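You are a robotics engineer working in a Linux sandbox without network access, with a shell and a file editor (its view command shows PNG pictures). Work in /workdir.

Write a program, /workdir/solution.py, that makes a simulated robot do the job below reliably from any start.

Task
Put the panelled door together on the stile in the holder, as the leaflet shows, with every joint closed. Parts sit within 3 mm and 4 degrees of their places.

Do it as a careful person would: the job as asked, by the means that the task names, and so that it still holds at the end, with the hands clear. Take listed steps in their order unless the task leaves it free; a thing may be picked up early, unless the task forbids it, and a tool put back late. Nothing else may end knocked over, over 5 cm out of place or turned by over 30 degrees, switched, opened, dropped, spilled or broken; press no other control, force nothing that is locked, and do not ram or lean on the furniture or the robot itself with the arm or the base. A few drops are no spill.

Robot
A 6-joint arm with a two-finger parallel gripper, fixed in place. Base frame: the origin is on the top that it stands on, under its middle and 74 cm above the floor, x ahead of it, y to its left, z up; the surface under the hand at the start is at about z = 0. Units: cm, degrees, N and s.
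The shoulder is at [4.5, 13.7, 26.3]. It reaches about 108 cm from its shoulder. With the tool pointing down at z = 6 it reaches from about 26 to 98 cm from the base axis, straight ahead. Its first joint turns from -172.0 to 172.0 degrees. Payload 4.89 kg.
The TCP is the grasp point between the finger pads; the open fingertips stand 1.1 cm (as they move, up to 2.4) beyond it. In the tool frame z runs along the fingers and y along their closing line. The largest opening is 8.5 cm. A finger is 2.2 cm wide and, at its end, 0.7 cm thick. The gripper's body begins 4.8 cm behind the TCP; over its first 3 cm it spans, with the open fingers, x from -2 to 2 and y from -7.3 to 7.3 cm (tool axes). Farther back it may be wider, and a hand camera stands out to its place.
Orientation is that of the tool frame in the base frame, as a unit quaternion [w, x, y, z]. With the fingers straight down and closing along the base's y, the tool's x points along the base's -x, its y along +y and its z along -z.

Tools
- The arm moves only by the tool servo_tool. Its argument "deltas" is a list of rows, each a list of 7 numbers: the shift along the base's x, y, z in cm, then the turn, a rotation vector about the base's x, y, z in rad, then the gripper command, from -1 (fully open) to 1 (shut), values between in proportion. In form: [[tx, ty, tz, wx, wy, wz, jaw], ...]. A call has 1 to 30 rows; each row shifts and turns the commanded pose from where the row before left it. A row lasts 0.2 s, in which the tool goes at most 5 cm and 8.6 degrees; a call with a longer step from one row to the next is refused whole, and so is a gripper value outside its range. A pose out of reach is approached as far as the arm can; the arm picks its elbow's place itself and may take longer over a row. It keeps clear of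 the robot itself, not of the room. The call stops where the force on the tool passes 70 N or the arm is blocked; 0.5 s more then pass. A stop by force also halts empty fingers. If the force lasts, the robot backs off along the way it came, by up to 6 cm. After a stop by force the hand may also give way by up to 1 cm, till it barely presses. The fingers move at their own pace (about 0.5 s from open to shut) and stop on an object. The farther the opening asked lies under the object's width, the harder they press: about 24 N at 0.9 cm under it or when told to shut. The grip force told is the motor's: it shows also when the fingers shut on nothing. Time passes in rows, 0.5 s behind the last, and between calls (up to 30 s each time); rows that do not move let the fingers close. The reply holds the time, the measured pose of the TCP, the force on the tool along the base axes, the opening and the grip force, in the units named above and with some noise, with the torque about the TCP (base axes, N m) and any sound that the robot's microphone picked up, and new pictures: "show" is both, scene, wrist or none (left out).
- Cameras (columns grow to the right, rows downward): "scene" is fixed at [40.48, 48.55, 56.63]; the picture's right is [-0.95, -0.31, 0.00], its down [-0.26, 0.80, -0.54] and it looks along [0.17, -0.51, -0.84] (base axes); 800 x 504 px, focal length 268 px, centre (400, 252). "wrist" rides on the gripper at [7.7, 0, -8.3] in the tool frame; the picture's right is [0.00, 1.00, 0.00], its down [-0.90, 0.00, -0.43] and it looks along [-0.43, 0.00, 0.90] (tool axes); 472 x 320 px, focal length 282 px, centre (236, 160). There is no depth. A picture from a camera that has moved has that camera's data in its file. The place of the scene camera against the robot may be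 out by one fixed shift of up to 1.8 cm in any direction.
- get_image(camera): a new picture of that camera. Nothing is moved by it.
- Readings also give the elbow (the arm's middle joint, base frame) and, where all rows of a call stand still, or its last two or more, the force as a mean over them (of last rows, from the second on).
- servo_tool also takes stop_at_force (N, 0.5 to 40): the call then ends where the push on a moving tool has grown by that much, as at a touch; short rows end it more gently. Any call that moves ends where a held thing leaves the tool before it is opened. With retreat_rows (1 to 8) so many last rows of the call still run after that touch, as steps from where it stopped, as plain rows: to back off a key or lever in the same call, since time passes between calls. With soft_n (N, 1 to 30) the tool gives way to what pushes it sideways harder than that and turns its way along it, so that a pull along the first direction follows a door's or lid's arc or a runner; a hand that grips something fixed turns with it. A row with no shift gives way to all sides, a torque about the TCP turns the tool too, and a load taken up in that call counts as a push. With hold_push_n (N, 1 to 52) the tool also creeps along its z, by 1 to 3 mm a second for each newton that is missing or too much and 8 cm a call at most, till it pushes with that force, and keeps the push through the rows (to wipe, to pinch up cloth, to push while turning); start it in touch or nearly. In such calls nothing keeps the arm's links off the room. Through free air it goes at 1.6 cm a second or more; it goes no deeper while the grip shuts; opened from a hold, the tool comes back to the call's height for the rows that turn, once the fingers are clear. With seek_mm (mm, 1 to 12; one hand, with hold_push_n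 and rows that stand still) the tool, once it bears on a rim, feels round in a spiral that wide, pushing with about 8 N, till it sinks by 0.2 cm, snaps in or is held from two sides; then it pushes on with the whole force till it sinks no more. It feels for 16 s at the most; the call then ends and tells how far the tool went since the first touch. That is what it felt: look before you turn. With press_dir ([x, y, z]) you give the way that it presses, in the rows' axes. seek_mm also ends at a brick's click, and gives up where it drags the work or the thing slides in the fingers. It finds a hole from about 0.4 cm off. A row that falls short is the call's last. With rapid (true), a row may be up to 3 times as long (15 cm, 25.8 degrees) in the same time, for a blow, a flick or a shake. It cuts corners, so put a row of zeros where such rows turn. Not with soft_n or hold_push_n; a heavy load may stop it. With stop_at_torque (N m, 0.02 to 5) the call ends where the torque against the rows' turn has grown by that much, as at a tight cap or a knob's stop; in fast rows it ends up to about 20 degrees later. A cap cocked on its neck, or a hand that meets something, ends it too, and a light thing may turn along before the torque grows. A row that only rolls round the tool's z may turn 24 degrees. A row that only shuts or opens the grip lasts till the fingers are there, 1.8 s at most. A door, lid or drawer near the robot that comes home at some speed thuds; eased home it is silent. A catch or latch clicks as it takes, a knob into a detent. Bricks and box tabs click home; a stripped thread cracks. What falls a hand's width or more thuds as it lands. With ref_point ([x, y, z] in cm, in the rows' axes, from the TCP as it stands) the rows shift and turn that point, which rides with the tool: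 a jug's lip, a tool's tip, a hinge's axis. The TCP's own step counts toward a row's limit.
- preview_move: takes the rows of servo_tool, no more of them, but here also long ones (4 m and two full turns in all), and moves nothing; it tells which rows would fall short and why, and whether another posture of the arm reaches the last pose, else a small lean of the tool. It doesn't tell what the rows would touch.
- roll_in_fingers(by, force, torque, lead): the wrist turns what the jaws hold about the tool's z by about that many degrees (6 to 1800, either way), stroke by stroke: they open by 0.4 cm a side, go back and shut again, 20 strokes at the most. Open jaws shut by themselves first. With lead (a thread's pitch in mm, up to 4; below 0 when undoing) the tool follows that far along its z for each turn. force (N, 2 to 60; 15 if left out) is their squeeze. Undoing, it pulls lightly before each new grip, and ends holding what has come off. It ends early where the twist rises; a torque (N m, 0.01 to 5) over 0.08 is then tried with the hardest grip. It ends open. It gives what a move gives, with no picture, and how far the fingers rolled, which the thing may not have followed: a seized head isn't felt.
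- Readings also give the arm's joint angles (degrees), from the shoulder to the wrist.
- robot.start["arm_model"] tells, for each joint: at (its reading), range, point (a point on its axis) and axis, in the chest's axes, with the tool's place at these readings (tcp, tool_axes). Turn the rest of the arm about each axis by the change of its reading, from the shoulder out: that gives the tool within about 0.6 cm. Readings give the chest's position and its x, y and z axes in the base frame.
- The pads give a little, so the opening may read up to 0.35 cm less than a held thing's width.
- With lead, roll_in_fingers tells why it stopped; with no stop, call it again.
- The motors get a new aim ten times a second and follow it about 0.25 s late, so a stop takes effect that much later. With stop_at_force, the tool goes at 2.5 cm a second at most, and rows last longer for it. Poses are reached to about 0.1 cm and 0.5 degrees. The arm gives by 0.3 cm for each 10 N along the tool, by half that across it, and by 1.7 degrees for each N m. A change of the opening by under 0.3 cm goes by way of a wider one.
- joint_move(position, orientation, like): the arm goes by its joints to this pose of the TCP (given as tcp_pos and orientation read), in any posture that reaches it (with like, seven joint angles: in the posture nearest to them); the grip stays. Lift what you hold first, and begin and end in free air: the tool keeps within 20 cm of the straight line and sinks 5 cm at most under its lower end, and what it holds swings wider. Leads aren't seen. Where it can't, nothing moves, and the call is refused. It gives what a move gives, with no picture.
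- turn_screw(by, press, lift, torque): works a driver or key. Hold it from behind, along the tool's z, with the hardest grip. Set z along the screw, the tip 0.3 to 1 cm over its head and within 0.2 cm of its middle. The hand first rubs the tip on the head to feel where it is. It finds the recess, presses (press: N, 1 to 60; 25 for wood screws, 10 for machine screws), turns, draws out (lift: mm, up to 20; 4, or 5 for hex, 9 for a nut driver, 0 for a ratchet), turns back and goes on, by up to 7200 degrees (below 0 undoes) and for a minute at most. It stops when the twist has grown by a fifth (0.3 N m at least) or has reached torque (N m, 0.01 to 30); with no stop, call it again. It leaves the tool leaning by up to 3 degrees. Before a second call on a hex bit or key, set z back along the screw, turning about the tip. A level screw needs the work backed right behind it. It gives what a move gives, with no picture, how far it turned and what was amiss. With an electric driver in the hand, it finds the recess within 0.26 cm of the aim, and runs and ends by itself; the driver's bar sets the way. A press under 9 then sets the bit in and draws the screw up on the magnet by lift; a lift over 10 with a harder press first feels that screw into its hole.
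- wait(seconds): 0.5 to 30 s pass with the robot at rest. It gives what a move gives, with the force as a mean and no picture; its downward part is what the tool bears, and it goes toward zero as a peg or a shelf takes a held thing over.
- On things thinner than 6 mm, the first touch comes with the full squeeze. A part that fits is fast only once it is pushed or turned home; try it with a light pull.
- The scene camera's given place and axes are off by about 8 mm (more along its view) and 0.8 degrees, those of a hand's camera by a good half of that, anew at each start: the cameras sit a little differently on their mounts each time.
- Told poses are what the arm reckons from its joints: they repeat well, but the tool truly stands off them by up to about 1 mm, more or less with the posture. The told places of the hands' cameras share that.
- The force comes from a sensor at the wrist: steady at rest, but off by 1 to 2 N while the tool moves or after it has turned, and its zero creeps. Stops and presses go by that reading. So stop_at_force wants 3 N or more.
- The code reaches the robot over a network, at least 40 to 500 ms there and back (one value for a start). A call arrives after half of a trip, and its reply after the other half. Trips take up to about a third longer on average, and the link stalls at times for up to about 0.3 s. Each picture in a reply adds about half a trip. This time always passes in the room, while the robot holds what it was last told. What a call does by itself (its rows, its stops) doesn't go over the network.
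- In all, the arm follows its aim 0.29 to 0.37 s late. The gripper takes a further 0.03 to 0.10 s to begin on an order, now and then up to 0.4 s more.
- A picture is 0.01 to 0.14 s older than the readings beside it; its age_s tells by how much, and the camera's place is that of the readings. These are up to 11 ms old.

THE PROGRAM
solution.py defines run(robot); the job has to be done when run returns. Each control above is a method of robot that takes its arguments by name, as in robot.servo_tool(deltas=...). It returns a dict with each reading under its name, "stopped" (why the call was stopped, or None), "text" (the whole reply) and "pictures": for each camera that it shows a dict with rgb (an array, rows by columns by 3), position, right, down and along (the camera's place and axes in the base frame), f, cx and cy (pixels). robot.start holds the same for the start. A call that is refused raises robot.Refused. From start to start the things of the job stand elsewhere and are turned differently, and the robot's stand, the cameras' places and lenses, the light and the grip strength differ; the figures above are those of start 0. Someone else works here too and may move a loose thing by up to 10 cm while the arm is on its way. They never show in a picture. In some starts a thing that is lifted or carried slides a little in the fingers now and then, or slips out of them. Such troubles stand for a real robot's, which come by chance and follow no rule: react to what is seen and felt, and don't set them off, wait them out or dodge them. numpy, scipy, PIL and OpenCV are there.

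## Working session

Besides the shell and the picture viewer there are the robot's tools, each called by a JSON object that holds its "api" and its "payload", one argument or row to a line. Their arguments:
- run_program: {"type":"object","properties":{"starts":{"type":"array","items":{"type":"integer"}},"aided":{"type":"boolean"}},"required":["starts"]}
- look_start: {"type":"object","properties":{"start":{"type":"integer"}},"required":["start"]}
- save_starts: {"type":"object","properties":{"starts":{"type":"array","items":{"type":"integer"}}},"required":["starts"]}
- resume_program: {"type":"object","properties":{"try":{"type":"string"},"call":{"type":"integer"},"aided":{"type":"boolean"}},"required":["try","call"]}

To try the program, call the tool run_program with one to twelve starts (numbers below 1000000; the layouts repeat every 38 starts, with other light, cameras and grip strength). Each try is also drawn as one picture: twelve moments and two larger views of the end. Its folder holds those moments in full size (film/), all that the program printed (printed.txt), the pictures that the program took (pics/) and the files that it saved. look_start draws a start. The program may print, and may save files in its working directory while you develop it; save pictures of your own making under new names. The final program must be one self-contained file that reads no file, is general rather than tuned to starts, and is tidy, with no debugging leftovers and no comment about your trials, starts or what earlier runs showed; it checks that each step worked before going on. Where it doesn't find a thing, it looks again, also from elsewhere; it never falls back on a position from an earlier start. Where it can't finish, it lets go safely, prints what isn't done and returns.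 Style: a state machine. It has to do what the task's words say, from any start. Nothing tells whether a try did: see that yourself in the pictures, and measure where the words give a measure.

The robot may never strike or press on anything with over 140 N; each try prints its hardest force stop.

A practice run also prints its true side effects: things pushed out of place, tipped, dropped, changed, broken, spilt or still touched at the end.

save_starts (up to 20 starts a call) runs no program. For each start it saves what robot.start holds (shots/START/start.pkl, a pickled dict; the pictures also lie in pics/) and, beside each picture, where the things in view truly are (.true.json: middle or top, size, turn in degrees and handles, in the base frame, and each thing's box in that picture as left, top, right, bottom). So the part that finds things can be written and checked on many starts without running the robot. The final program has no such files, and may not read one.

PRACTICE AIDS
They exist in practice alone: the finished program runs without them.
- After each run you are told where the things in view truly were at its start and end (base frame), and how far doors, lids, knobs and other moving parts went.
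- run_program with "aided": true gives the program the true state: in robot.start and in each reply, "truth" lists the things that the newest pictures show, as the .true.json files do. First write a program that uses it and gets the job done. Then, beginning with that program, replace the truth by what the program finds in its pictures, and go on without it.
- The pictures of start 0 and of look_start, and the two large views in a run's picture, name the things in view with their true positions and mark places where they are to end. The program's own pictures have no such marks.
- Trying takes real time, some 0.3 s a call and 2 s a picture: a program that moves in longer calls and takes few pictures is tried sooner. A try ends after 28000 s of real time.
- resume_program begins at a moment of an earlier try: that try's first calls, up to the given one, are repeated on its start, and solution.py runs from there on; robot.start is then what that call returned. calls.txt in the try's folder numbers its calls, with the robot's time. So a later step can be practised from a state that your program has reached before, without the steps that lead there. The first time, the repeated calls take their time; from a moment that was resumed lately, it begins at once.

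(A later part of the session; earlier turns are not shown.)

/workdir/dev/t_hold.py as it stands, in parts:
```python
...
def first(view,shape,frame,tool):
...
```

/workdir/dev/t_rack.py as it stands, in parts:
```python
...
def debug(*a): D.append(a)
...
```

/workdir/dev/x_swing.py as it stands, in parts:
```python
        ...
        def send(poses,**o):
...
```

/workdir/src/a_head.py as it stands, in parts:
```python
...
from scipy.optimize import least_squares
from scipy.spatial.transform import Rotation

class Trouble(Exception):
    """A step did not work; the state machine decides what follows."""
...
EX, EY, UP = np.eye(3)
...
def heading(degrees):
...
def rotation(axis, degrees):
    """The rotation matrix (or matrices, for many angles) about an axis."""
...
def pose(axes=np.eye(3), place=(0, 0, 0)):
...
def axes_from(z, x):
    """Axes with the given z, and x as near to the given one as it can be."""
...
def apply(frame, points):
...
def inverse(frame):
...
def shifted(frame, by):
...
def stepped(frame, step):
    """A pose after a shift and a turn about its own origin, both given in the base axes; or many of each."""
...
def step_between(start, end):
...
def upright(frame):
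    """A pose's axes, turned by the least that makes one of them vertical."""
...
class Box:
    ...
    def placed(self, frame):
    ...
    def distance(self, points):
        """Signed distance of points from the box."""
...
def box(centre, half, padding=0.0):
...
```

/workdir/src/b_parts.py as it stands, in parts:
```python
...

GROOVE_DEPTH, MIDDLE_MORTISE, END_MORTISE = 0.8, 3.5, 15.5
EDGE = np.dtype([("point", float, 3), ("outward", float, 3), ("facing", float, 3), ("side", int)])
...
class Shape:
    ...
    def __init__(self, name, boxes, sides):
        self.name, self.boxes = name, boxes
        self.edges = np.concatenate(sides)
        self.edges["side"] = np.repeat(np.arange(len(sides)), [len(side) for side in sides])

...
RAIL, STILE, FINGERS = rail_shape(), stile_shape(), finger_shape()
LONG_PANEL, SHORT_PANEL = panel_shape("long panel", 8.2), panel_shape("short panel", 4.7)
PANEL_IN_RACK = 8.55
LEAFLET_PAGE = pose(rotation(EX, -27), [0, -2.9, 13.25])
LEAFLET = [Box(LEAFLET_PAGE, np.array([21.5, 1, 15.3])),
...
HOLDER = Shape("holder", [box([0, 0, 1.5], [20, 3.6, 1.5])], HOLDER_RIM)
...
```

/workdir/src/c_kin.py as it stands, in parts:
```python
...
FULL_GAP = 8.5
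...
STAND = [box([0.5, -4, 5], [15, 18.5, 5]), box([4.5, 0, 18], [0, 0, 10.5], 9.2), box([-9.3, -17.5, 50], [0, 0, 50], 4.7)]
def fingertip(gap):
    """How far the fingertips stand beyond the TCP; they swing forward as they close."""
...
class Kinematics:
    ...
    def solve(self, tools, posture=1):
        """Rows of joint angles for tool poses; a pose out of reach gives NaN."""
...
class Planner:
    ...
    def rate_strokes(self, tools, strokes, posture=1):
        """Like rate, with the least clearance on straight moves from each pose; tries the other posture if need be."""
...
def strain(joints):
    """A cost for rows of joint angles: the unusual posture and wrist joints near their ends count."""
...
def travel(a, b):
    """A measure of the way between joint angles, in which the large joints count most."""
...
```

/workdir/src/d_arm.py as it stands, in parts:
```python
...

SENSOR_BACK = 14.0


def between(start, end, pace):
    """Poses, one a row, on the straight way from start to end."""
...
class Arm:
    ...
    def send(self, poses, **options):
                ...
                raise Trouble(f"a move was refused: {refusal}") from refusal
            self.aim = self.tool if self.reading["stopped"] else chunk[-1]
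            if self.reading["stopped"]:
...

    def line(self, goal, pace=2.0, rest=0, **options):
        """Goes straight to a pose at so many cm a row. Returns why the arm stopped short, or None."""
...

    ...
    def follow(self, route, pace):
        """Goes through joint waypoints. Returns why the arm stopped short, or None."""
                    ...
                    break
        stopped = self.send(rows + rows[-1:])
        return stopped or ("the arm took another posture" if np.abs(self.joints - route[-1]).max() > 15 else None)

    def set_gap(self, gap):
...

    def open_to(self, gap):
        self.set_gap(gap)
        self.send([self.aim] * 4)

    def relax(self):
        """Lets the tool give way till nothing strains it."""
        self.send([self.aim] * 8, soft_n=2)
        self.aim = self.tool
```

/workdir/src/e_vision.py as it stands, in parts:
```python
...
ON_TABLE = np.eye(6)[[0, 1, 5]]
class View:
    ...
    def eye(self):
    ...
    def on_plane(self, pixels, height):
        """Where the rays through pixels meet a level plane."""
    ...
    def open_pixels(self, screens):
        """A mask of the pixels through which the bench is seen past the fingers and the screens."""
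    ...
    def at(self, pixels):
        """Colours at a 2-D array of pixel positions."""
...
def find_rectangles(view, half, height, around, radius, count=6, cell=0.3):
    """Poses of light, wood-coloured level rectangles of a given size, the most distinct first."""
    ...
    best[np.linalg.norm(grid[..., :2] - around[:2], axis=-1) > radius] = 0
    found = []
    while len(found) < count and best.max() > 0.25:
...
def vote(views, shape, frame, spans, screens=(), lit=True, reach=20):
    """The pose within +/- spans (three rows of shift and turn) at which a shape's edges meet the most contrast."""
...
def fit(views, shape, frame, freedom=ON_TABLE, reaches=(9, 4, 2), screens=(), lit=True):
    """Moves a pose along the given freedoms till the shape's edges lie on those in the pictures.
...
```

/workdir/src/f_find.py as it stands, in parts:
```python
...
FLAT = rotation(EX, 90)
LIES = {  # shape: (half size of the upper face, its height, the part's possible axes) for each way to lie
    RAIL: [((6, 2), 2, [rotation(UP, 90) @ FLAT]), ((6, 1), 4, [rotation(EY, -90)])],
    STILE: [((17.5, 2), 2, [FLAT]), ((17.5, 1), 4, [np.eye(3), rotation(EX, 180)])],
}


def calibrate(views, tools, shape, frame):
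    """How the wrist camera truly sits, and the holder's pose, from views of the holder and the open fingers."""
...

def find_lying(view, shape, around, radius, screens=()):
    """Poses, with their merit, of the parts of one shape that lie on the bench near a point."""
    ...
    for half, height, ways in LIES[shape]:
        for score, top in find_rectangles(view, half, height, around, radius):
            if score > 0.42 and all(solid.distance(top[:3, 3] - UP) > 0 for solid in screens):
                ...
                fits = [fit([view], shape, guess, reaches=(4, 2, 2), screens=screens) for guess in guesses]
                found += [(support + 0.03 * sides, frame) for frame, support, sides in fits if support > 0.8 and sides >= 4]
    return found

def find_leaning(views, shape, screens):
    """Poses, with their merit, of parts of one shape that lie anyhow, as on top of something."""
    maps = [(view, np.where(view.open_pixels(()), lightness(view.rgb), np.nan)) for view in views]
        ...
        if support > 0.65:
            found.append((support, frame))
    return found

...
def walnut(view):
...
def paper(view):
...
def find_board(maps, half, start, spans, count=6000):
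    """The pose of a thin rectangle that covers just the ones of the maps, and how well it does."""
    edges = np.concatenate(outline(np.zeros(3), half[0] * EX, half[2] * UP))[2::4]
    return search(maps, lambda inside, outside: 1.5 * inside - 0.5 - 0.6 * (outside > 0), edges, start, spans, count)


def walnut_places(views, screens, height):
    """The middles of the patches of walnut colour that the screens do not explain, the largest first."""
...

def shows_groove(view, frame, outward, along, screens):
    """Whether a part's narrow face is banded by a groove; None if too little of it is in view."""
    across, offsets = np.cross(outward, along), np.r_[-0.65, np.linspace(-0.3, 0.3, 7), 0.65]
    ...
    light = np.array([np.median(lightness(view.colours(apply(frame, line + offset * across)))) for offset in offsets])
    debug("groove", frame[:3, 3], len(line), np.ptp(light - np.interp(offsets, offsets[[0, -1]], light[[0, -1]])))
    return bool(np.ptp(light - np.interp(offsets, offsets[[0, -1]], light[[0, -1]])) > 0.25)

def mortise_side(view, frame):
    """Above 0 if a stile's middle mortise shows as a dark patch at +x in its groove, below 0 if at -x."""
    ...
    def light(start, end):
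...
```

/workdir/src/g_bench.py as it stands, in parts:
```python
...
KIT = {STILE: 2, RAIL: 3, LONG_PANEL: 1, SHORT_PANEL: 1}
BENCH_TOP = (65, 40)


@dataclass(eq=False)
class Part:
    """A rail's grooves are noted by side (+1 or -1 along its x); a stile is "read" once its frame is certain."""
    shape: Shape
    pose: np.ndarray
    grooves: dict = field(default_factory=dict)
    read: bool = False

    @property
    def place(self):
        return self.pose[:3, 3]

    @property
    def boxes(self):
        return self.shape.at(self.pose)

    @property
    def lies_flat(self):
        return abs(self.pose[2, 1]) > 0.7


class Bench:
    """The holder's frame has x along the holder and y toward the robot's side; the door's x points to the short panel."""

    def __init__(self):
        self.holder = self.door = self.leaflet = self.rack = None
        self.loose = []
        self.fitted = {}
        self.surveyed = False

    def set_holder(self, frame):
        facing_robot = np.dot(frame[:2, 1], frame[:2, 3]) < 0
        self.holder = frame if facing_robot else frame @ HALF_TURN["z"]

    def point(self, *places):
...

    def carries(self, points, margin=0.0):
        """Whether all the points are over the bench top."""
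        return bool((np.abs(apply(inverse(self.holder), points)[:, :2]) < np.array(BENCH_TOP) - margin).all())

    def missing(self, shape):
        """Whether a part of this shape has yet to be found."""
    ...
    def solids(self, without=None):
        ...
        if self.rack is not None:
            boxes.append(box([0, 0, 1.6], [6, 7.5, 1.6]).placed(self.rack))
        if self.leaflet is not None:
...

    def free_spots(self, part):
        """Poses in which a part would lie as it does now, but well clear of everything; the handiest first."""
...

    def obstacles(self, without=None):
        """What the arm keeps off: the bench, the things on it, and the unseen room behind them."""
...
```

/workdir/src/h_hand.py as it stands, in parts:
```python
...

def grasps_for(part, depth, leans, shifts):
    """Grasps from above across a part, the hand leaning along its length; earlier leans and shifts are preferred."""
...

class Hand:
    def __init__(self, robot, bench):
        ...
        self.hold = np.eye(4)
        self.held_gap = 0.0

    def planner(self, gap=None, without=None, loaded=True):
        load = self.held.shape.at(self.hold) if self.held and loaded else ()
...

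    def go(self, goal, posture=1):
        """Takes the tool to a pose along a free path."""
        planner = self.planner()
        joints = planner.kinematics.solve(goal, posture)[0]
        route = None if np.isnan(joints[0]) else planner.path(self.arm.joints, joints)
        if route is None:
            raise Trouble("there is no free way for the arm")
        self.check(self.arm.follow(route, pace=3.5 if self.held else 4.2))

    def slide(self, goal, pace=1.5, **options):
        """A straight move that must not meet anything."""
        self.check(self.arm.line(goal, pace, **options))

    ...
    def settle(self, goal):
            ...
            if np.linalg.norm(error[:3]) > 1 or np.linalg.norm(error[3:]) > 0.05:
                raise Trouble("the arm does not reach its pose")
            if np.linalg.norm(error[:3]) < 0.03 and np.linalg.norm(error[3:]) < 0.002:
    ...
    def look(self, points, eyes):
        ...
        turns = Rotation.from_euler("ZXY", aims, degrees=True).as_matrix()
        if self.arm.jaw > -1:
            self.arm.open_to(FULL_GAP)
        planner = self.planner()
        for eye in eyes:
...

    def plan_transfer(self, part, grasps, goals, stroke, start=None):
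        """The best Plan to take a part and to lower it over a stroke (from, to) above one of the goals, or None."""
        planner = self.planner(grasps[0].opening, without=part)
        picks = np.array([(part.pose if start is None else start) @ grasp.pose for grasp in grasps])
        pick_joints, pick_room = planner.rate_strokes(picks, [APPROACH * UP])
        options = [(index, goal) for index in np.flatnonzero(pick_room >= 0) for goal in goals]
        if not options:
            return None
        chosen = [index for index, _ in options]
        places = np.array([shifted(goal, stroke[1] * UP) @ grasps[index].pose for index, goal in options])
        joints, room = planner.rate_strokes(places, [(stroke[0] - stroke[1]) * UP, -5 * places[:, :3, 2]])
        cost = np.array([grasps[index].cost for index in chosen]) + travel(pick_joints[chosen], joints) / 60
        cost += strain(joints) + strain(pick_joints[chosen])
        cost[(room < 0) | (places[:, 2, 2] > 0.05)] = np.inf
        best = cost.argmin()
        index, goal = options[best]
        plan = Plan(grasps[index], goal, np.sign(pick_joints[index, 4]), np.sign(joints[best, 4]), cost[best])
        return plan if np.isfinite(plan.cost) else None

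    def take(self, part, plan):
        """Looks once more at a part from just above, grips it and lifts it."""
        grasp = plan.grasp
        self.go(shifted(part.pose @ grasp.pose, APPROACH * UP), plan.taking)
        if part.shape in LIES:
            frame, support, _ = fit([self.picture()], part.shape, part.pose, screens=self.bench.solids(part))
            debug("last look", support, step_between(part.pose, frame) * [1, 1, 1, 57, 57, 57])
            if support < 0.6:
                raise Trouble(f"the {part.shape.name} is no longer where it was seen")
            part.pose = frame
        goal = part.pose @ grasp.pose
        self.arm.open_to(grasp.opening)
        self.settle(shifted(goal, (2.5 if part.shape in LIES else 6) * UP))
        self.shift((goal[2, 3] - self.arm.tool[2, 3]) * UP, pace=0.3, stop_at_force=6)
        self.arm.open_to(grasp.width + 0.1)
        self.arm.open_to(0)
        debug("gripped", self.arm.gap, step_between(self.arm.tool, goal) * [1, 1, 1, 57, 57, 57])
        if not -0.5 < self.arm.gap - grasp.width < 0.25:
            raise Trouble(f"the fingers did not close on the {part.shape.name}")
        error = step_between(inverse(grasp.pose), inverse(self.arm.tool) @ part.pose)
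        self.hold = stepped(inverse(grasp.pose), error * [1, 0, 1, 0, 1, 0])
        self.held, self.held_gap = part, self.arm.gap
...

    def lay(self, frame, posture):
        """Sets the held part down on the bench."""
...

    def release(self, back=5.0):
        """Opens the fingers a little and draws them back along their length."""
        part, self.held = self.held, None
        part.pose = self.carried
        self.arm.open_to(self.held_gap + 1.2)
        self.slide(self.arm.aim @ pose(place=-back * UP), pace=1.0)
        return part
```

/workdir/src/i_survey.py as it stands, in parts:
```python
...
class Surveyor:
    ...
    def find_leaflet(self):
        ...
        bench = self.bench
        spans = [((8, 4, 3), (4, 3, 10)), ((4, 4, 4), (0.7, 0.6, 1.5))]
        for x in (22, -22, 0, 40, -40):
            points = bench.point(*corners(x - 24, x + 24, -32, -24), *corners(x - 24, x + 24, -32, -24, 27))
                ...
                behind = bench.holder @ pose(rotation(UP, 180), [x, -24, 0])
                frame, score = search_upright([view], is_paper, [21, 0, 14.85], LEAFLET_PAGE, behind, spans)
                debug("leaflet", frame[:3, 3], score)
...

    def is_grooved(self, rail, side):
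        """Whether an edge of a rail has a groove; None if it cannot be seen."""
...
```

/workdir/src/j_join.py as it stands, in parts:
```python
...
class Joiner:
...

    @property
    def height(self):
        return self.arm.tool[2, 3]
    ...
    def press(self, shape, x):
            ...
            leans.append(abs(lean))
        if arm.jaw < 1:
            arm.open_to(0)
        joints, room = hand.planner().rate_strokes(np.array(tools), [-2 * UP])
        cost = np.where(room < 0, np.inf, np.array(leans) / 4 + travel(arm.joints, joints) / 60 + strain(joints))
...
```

```bash
cd /workdir && cat > dev/ed.py <<'E'
def sub(path,old,new,count=1):
    path='src/'+path+'.py'; s=open(path).read(); assert old in s,(path,old); open(path,'w').write(s.replace(old,new,count))
def cut(path,a,b,new):
    path='src/'+path+'.py'; s=open(path).read(); i=s.index(a); j=s.index(b,i) if b else len(s); open(path,'w').write(s[:i]+new+s[j:])
E
python3 - <<'E'
exec(open('dev/ed.py').read())
cut('f_find','def walnut_places','def shows_groove','''def walnut_places(views, screens, height, allowed):
    """The middles of the patches of walnut colour that the screens do not explain, the largest first."""
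    points = np.zeros((0, 3))
    for view in views:
        mask = (walnut(view) & view.open_pixels(screens)).astype(np.uint8)
        mask = cv2.morphologyEx(mask, cv2.MORPH_OPEN, np.ones((5, 5)))
        points = np.vstack([points, view.on_plane(np.argwhere(mask[::6, ::6])[:, ::-1] * 6, height)])
    points, places = points[allowed(points)], []
    while len(places) < 3 and len(points) > 5:
        crowd = max(KDTree(points).query_ball_point(points, 12), key=len)
        if len(crowd) > 5:
            places.append(points[crowd].mean(0))
        points = np.delete(points, crowd, axis=0)
    return places


def find_racked(views, shape, rack, screens):
    """The pose of a panel that stands in the rack, or None."""
    maps = [(view, 1.0 * (walnut(view) & view.open_pixels(screens))) for view in views]
    frame, score = find_board(maps, shape.boxes[0].half, shifted(rack, PANEL_IN_RACK * UP), ON_TABLE * [9, 9, 0, 0, 0, 1.6])
    frame = vote(views, shape, frame, ON_TABLE * [1.2, 1.2, 0, 0, 0, 0.15], lit=False)
    frame, support, sides = fit(views, shape, frame, reaches=(2, 1.5), lit=False)
    debug("panel", shape.name, score, support, sides)
    return frame if score > 0.3 and support > 0.55 and sides >= 3 else None


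def find_fallen(views, shape, place, screens):
    """The pose of a panel that lies or leans near a place, or None."""
    maps = [(view, np.where(view.open_pixels(screens), walnut(view), np.where(walnut(view), 0.5, np.nan)))
            for view in views if view.frames(place, 30)]
    if len(maps) < 2:
        return None
    frame, score = find_board(maps, shape.boxes[0].half, pose(FLAT, place + 2 * UP), np.diag([4, 4, 4, 0.7, 0.7, 1.6]), 20000)
    debug("fallen", shape.name, len(maps), score, frame[:3, 3], frame[2, :3])
    return frame if score > 0.3 and frame[2, 3] > -0.5 else None


''')
sub('f_find','- 0.6 * (outside > 0)','- 0.6 * (outside == 1)')
sub('a_head','from scipy.spatial.transform','from scipy.spatial import KDTree\nfrom scipy.spatial.transform')

cut('g_bench','@dataclass(eq=False)','class Bench','''@dataclass(eq=False)
class Part:
    """A rail's grooves are noted by side (+1 or -1 along its x); a part is "read" once its frame is certain,
    and "askew" if it leans or lies on something."""
    shape: Shape
    pose: np.ndarray
    askew: bool = False
    read: bool = False
    grooves: dict = field(default_factory=dict)

    @property
    def place(self):
        return self.pose[:3, 3]

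    @property
    def boxes(self):
        return self.shape.at(self.pose)

    @property
    def up(self):
        """The direction in the part's own frame, along one of its axes, that points most nearly upward."""
        return np.round(upright(self.pose)[2])

    @property
    def lies_flat(self):
        return bool(self.up[1])

    @property
    def half_height(self):
        return max(np.abs(self.up) @ solid.half for solid in self.shape.boxes)


''')
cut('g_bench','    def carries','    def missing','''    def carries(self, points, margin=0.0):
        """Which of the points are over the bench top."""
        return (np.abs(apply(inverse(self.holder), points)[..., :2]) < np.subtract(BENCH_TOP, margin)).all(-1)

''')
sub('g_bench','boxes.append(box([0, 0, 1.6], [6, 7.5, 1.6]).placed(self.rack))','boxes.append(RACK.placed(self.rack))')
sub('b_parts','PANEL_IN_RACK = 8.55\n','PANELS = (LONG_PANEL, SHORT_PANEL)\nRACK, PANEL_IN_RACK = box([0, 0, 1.6], [6, 7.5, 1.6]), 8.55\n')
sub('b_parts','''        self.edges = np.concatenate(sides)''','''        self.filling = np.vstack([part.spheres() for part in boxes] or [np.zeros((0, 4))])
        self.edges = np.concatenate(sides)''')
cut('g_bench','    def free_spots','    def obstacles','''    def gaps(self, part, frames):
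        """How far each sphere of a part would be from all other things, and from the bench's edge, in each pose."""
        frames, spheres = np.asarray(frames), part.shape.filling
        points = spheres[:, :3] @ frames[:, :3, :3].transpose(0, 2, 1) + frames[:, None, :3, 3]
        to_edge = (BENCH_TOP - np.abs(apply(inverse(self.holder), points)[..., :2])).min(-1)
        return np.min([to_edge] + [solid.distance(points) for solid in self.solids(part) + STAND], axis=0) - spheres[:, 3]

    def resting(self, part, place, turn=0):
        """The pose of a part that rests on the bench at a place, the same way up as now."""
        return pose(rotation(UP, turn) @ upright(part.pose), [*place[:2], self.holder[2, 3] + part.half_height])

    def free_spots(self, part, room, turn):
        """Poses in which a part would rest with so much room round it, turned by up to so much; the nearest first."""
        trials = np.random.default_rng(0).uniform((-50, -32, -turn), (50, 32, turn), (1500, 3))
        spots = np.array([self.resting(part, apply(self.holder, [x, y, 0]), angle) for x, y, angle in trials])
        return sorted(spots[self.gaps(part, spots).min(1) > room], key=lambda spot: np.linalg.norm(spot[:3, 3] - part.place))

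    def can_slide(self, part, start, end):
        """Whether a part can slide straight from one pose to another without running into anything."""
        overlap = np.maximum(0.2 - self.gaps(part, [start] + between(start, end, 1.5)), 0).sum(1)
        return (overlap <= 1.3 * np.minimum.accumulate(overlap) + 0.1).all()

    def backstops(self, panel):
        """Poses in which a flat panel has its lower edge just before a side of the holder or of the rack."""
        spots = []
        for block, angle in itertools.product([*HOLDER.at(self.holder), RACK.placed(self.rack)], range(0, 360, 90)):
            out, aside = heading(angle), heading(angle + 90)
            reach = np.abs(aside) @ block.half - 4
            for shift in np.linspace(-reach, reach, max(1 + int(reach), 0)):
                place = (np.abs(out) @ block.half + PANEL_HEIGHT / 2 + BACKSTOP_GAP) * out + shift * aside
                spots.append(block.pose @ pose(axes_from(out, aside), place + (0.7 - block.half[2]) * UP))
        return [spot for spot, gaps in zip(spots, self.gaps(panel, spots)) if gaps.min() > 0.2]

''')
sub('g_bench','BENCH_TOP = (65, 40)\n','BENCH_TOP = (65, 40)\nBACKSTOP_GAP = 0.6\n')
sub('b_parts','GROOVE_DEPTH, MIDDLE_MORTISE, END_MORTISE = 0.8, 3.5, 15.5','GROOVE_DEPTH, MIDDLE_MORTISE, END_MORTISE, PANEL_HEIGHT = 0.8, 3.5, 15.5, 13.5')

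cut('d_arm','            self.aim = self.tool if self.reading','    def line','''            stopped = self.reading["stopped"] or (FELL_SHORT if "out of reach" in self.reading["text"] else None)
            self.aim = self.tool if stopped else chunk[-1]
            if stopped:
                return stopped
        return None

''')
sub('d_arm','SENSOR_BACK = 14.0\n','SENSOR_BACK = 14.0\nFELL_SHORT = "the arm does not reach its pose"\n')
sub('d_arm','"the arm took another posture"','FELL_SHORT')
sub('d_arm','''        stopped = self.send(rows + rows[-1:])''','''        stopped = self.send(between(self.aim, rows[0], pace) + rows[1:] + rows[-1:])''')

cut('h_hand','def grasps_for','class Hand','''def grasps_for(part, depths, leans, shifts):
    """Grasps from above across a part, the hand leaning along its length; the earlier choices are preferred."""
    up, length = part.up, UP if part.shape is RAIL else EX
    width = 2 * max(abs(np.cross(up, length) @ solid.half) for solid in part.shape.boxes)
    result = []
    for choices in itertools.product(enumerate(depths), enumerate(leans), enumerate(shifts)) if 0 < width < 5 else ():
        ranks, (depth, lean, shift) = zip(*choices)
        cos, sin, _ = heading(lean)
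        height = part.half_height - depth + fingertip(width) * cos + 1.1 * abs(sin)
        for ahead in (length, -length):
            place = height * up + shift * length - 1.3 * sin * ahead
            result.append(Grasp(pose(axes_from(sin * ahead - cos * up, ahead), place), width, sum(ranks) + 9 * ranks[0]))
    return result


''')
cut('h_hand','    def go(self','    def slide','''    def go(self, goal, posture=1):
        """Takes the tool to a pose along a free path, which is planned afresh if the arm cannot follow it."""
        planner = self.planner()
        joints = planner.kinematics.solve(goal, posture)[0]
        for margin in (2.0, 3.5, 0.8):
            route = None if np.isnan(joints[0]) else planner.path(self.arm.joints, joints, margin)
            stopped = FELL_SHORT if route is None else self.arm.follow(route, pace=3.5 if self.held else 4.2)
            if stopped != FELL_SHORT:
                break
        self.check(stopped)

''')
sub('h_hand','Trouble("the arm does not reach its pose")','Trouble(FELL_SHORT)')
cut('h_hand','    def plan_transfer','    @property\n    def carried','''    def plan_transfer(self, part, grasps, goals, stroke, start=None):
        """The best Plan to take a part and to lower it over a stroke (from, to) above one of the goals, or None."""
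        if not grasps:
            return None
        planner = self.planner(grasps[0].opening, without=part)
        start = part.pose if start is None else start
        picks = np.array([start @ grasp.pose for grasp in grasps])
        pick_joints, pick_room = planner.rate_strokes(picks, [APPROACH * UP])
        options = [(index, goal) for index in np.flatnonzero(pick_room >= 0) for goal in goals]
        if not options:
            return None
        chosen = [index for index, _ in options]
        places = np.array([shifted(goal, stroke[1] * UP) @ grasps[index].pose for index, goal in options])
        joints, room = planner.rate_strokes(places, [(stroke[0] - stroke[1]) * UP, -5 * places[:, :3, 2]])
        cost = np.array([grasps[index].cost for index in chosen]) + travel(pick_joints[chosen], joints) / 60
        cost += strain(joints) + strain(pick_joints[chosen])
        for tried in self.tried:
            cost += 4 * (np.abs(picks[chosen] - tried)[:, :3] * [1, 1, 1, 0.02] < 0.1).all((1, 2))
        cost[(room < 0) | (places[:, 2, 2] > 0.05)] = np.inf
        best = cost.argmin()
        index, goal = options[best]
        plan = Plan(grasps[index], goal, np.sign(pick_joints[index, 4]), np.sign(joints[best, 4]), cost[best])
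        return plan if np.isfinite(plan.cost) else None

    def take(self, part, plan):
        """Looks once more at a lying part from just above, grips it and lifts it."""
        grasp, lying = plan.grasp, part.shape in LIES and not part.askew
        up = part.pose[:3, :3] @ part.up
        self.tried.append(part.pose @ grasp.pose)
        self.arm.set_gap(FULL_GAP if lying else grasp.opening)
        self.go(shifted(part.pose @ grasp.pose, APPROACH * UP), plan.taking)
        if lying:
            self.confirm(part, self.picture())
        goal = part.pose @ grasp.pose
        self.arm.open_to(grasp.opening)
        self.settle(shifted(goal, (2.5 if part.shape in LIES else 6) * up))
        self.shift(np.dot(goal[:3, 3] - self.arm.tool[:3, 3], up) * up, pace=0.3, stop_at_force=6)
        self.grip(part, grasp)

    def confirm(self, part, view):
        """Measures a part again in a picture; it must still be about where it was."""
        frame, support, _ = fit([view], part.shape, part.pose, screens=self.bench.solids(part))
        debug("look at", part.shape.name, support, step_between(part.pose, frame) * [1, 1, 1, 57, 57, 57])
        if support < (0.68 if part.shape is RAIL else 0.5):
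            raise Trouble(f"the {part.shape.name} is no longer where it was seen")
        part.pose = frame

    def grip(self, part, grasp):
        """Shuts the fingers on the part between them and lifts it."""
        self.arm.open_to(grasp.width + 0.1)
        self.arm.open_to(0)
        debug("gripped", self.arm.gap)
        if not -0.5 < self.arm.gap - grasp.width < 0.25:
            raise Trouble(f"the fingers did not close on the {part.shape.name}")
        error = step_between(inverse(grasp.pose), inverse(self.arm.tool) @ part.pose)
        self.hold = stepped(inverse(grasp.pose), error * [1, 0, 1, 0, 1, 0])
        self.held, self.held_gap = part, self.arm.gap
        self.bench.loose.remove(part)
        self.shift(2 * UP, pace=0.5)
        self.shift((APPROACH - 2) * UP)

''')
sub('h_hand','self.arm.set_gap(FULL_GAP if lying','self.arm.open_to(FULL_GAP if lying')
sub('h_hand','''        self.held_gap = 0.0
''','''        self.held_gap = 0.0
        self.tried = []
''')
sub('h_hand','''        if self.arm.jaw > -1:
            self.arm.open_to(FULL_GAP)
''','''        self.arm.open_to(FULL_GAP)
''')
sub('j_join','''        if arm.jaw < 1:
            arm.open_to(0)
''','''        arm.open_to(0)
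''')
cut('d_arm','    def open_to','    def relax','''    def open_to(self, gap):
        before = self.jaw
        self.set_gap(gap)
        if self.jaw != before:
            self.send([self.aim] * 4)

''')
cut('h_hand','    def lay(','    def release','''    def lay(self, frame):
        """Sets the held part down on the bench or in the rack."""
        tool = self.tool_for(frame)
        joints, _ = self.planner(loaded=False).rate_strokes(tool[None], [APPROACH * UP])
        self.go(shifted(tool, APPROACH * UP), -1 if joints[0, 4] < 0 else 1)
        self.settle(shifted(tool, 3.5 * UP))
        self.touch(-5 * UP, 5, pace=0.2)
        self.release()

''')
cut('h_hand','    def release',None,'''    def release(self, back=5.0):
        """Opens the fingers a little and draws them back along their length."""
        self.held = None
        self.arm.open_to(self.held_gap + 1.2)
        self.slide(self.arm.aim @ pose(place=-back * UP), pace=1.0)


''')

# survey
cut('i_survey','        spans = [((8, 4, 3)','        for x in (22','')
cut('i_survey','                frame, score = search_upright','    def is_grooved','''                page, score = find_board([(view, 1.0 * paper(view))], [21, 0, 14.85], behind @ LEAFLET_PAGE,
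                                         ON_TABLE * [22, 22, 0, 0, 0, 0.5])
                debug("leaflet", page[:3, 3], score)
                if score > 0.45:
                    bench.leaflet = page @ inverse(LEAFLET_PAGE)
                    return

    def survey(self):
        """Looks over the bench patch by patch, till all loose parts are found."""
        bench, views = self.bench, []
        before, bench.loose, bench.surveyed = bench.loose, [], False
        if bench.rack is not None:
            self.look_in_rack()
        for count, (x, y) in enumerate(PATCHES, 1):
            view = self.hand.look(bench.point(*corners(x - 26, x + 26, y - 14, y + 14)),
                                  eyes_over(bench.point([x * 0.8, max(y, 0), 0])[0], (50, 55)))
            if view:
                views.append(view)
                self.note_lying(view, before)
            if count >= 4:
                self.note_panels(views)
                bench.loose = [part for part in bench.loose if part.shape in PANELS or self.agree(views, part)]
                if not any(bench.missing(shape) for shape in KIT):
                    break
        for shape in filter(bench.missing, LIES):
            self.note([Part(shape, frame, askew=True) for frame in find_leaning(views, shape, bench.solids())])
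        debug("parts", *[(part.shape.name, part.place.round(1).tolist()) for part in bench.loose])
        bench.surveyed = True

    def note(self, parts):
        """Adds parts that are still missing, if there is room for them where they seem to be."""
        for part in parts:
            if self.bench.missing(part.shape) and self.bench.gaps(part, [part.pose]).min() > -0.7:
                self.bench.loose.append(part)

    def note_lying(self, view, before):
        """Adds the lying parts that a picture shows; one that has not moved keeps what was read of it."""
        for shape in filter(self.bench.missing, LIES):
            for frame in find_lying(view, shape, self.bench.solids()):
                core = apply(frame, shape.boxes[0].spheres()[:, :3])
                same = [part for part in before if part.shape is shape and part.boxes[0].distance(core).max() < -0.7]
                self.note(same[:1] or [Part(shape, frame)])

    def agree(self, views, part):
        """Whether all the pictures together bear out a part that was found in one of them."""
        support = fit(views, part.shape, part.pose, reaches=(3, 2), screens=self.bench.solids(part))[1]
        debug("agree", part.shape.name, support)
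        return support > 0.6

    def note_panels(self, views):
        """Follows up the walnut colour in the pictures: at first it shows the rack, later a panel that has fallen."""
        bench = self.bench
        if bench.rack is None:
            for place in walnut_places(views, bench.solids(), PANEL_IN_RACK, lambda points: bench.carries(points, (10, 18))):
                bench.rack = pose(bench.holder[:3, :3], [*place[:2], bench.holder[2, 3]])
                if self.look_in_rack():
                    return
                bench.rack = None
            return
        for shape in filter(bench.missing, PANELS):
            for place in walnut_places(views, bench.solids(), 1, bench.carries):
                frame = find_fallen(views, shape, place, bench.solids())
                if frame is not None:
                    panel = Part(shape, frame, askew=frame[2, 3] > 1.2)
                    panel.pose = frame if panel.askew else bench.resting(panel, panel.place)
                    self.note([panel])

    def look_in_rack(self):
        """Looks down into the rack, where the panels show apart from each other. Returns whether any are there."""
        bench, views = self.bench, []
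        bench.loose = [part for part in bench.loose if part.shape in LIES or part.lies_flat or part.askew]
        known = len(bench.loose)
        for asides in ((5, -5), (8, -8)):
            if any(bench.missing(shape) for shape in PANELS):
                views += filter(None, [self.hand.look(apply(bench.rack, corners(-9, 9, -6, 6, 15)),
                                                      eyes_over(apply(bench.rack, aside * EY), (41, 46))) for aside in asides])
            for shape in filter(bench.missing, PANELS if views else ()):
                frame = find_racked(views, shape, bench.rack, [solid for part in bench.loose[known:] for solid in part.boxes])
                bench.loose += [] if frame is None else [Part(shape, frame)]
        if len(bench.loose) == known + 2:
            bench.rack[:2, 3] = (bench.loose[-1].place + bench.loose[-2].place)[:2] / 2
        return len(bench.loose) > known

    def look_at(self, part, points, eyes):
        """A picture of a part, which must still be where it was; None if the camera cannot get there."""
        view = self.hand.look(apply(part.pose, points), eyes)
        if view is not None:
            self.hand.confirm(part, view)
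        return view

''')
cut('f_find','def find_lying','    found = []','''def best_first(found):
    return [frame for _, frame in sorted(found, key=lambda item: -item[0])]


def find_lying(view, shape, screens):
    """Poses of the parts of one shape that lie on the bench, the best borne out first."""
''')
sub('f_find','find_rectangles(view, half, height, around, radius)','find_rectangles(view, half, height, view.on_plane(view.centre, 0), 42)')
sub('f_find','''sides >= 4]
    return found''','''sides >= 4]
    return best_first(found)''')
sub('f_find','''            found.append((support, frame))
    return found''','''            found.append((support, frame))
    return best_first(found)''')
sub('f_find','"""Poses, with their merit, of parts of one shape that lie anyhow, as on top of something."""','"""Poses of parts of one shape that lie anyhow, as on top of something, the best borne out first."""')
cut('f_find','    debug("groove"','def mortise_side','''    banding = np.ptp(light - np.interp(offsets, offsets[[0, -1]], light[[0, -1]]))
    debug("groove", frame[:3, 3], len(line), banding)
    return None if 0.17 < banding < 0.33 else bool(banding > 0.25)


''')
sub('f_find','None if too little of it is in view.','None if the picture leaves it in doubt.')
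cut('f_find','LIES = {','def calibrate','''LIES = {  # shape: (half size of the upper face, its height, the part's possible axes) for each way to lie
    STILE: [((17.5, 2), 2, [FLAT]), ((17.5, 1), 4, [np.eye(3), rotation(EX, 180)])],
    RAIL: [((6, 2), 2, [rotation(UP, 90) @ FLAT]), ((6, 1), 4, [rotation(EY, -90)])],
}


''')
E
grep -n "sees\|def press" src/j_join.py | head; sed -n 1,42p dev/t_plan.py | cut -c1-220
```

```text
197:    def press(self, shape, x):
import sys,os,pickle,glob,json,time
sys.path.insert(0,'dev')
exec(''.join(open(f).read() for f in sorted(glob.glob('src/[a-y]_*.py')))+open('dev/dbg.py').read())
import truthutil as tu
def allthings(s):
    T=tu.things(s); W=json.load(open(f'/workdir/shots/{s%38}/pics/000_wrist.true.json'))['things']
    for w in W:
        if not any(np.allclose(w['centre'],t['centre'],atol=.3) for t in T): T.append(w)
    return T
class R:
    def __init__(s,n): s.start=pickle.load(open(f'shots/{n}/start.pkl','rb'))
def setup(s):
    c,U,V=tu.bench(s); b=Bench(); b.holder=pose(np.c_[U,V,UP],c); b.surveyed=True
    b.rack=b.holder@pose(place=[-33,0,0]); D=shifted(b.holder@HALF_TURN['z'],SEAT*UP)
    for t in allthings(s):
        Z=rotation(UP,t['yaw']); n=t['name']
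        if n=='leaflet': b.leaflet=pose(Z,[*t['centre'][:2],0])
        elif 'rail' in n: b.loose.append(Part(RAIL,pose(Z@FLAT,t['centre']),{1:True,-1:'twin' in n}))
        elif 'panel' in n: b.loose.append(Part(LONG_PANEL if 'long' in n else SHORT_PANEL,pose(Z,t['centre'])))
        elif t['centre'][2]>3: b.fitted['first stile']=Part(STILE,D)
        else:
            P=pose(Z@(FLAT if t['tilt']>45 else np.eye(3)),t['centre'])
            if t['tilt']>45 and P[:3,2]@V<0: P=P@HALF_TURN['x']
            b.loose.append(Part(STILE,P))
    if b.leaflet is None: b.leaflet=b.holder@pose(rotation(UP,180),[24,-25,0])
    return b,Hand(R(s),b),D
if __name__=='__main__':
  for s in range(38):
    b,hand,D=setup(s); out=[]; t0=time.time()
    for st in STEPS:
        if st.name in b.fitted: continue
        c=[p for p in b.loose if p.shape is st.shape and (st.shape is not RAIL or p.grooves[-1]==(st.name=='middle rail'))]
        if st.shape is STILE: c=sorted(c,key=lambda p:p.lies_flat)[:1]
        if not c: out.append('?'); continue
        o=[(p,hand.plan_transfer(p,grasps_for(p,*GRASPS[p.shape]),st.goals(D),st.stroke)) for p in c]
        p,pl=min(o,key=lambda x:x[1].cost if x[1] else 999)
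        if pl:
            T=pl.goal@pl.grasp.pose; z=T[:3,2]@b.holder[:3,:3]
            out.append(f"{np.degrees(np.arcsin(-z[2]) if abs(z[2])>.01 else np.arcsin(-z[0])):.0f}{'F' if z[1]<-.1 else 'B' if z[1]>.1 else ''}{'^' if T[2,0]>.01 else ''}{'t'*int(pl.taking<0)}{'s'*int(pl.setting<0)}({pl.
        else: out.append('NONE')
        b.loose.remove(p); b.fitted[st.name]=Part(st.shape,st.goals(D)[0])
    print(s,*out,'%.1fs'%(time.time()-t0))
```

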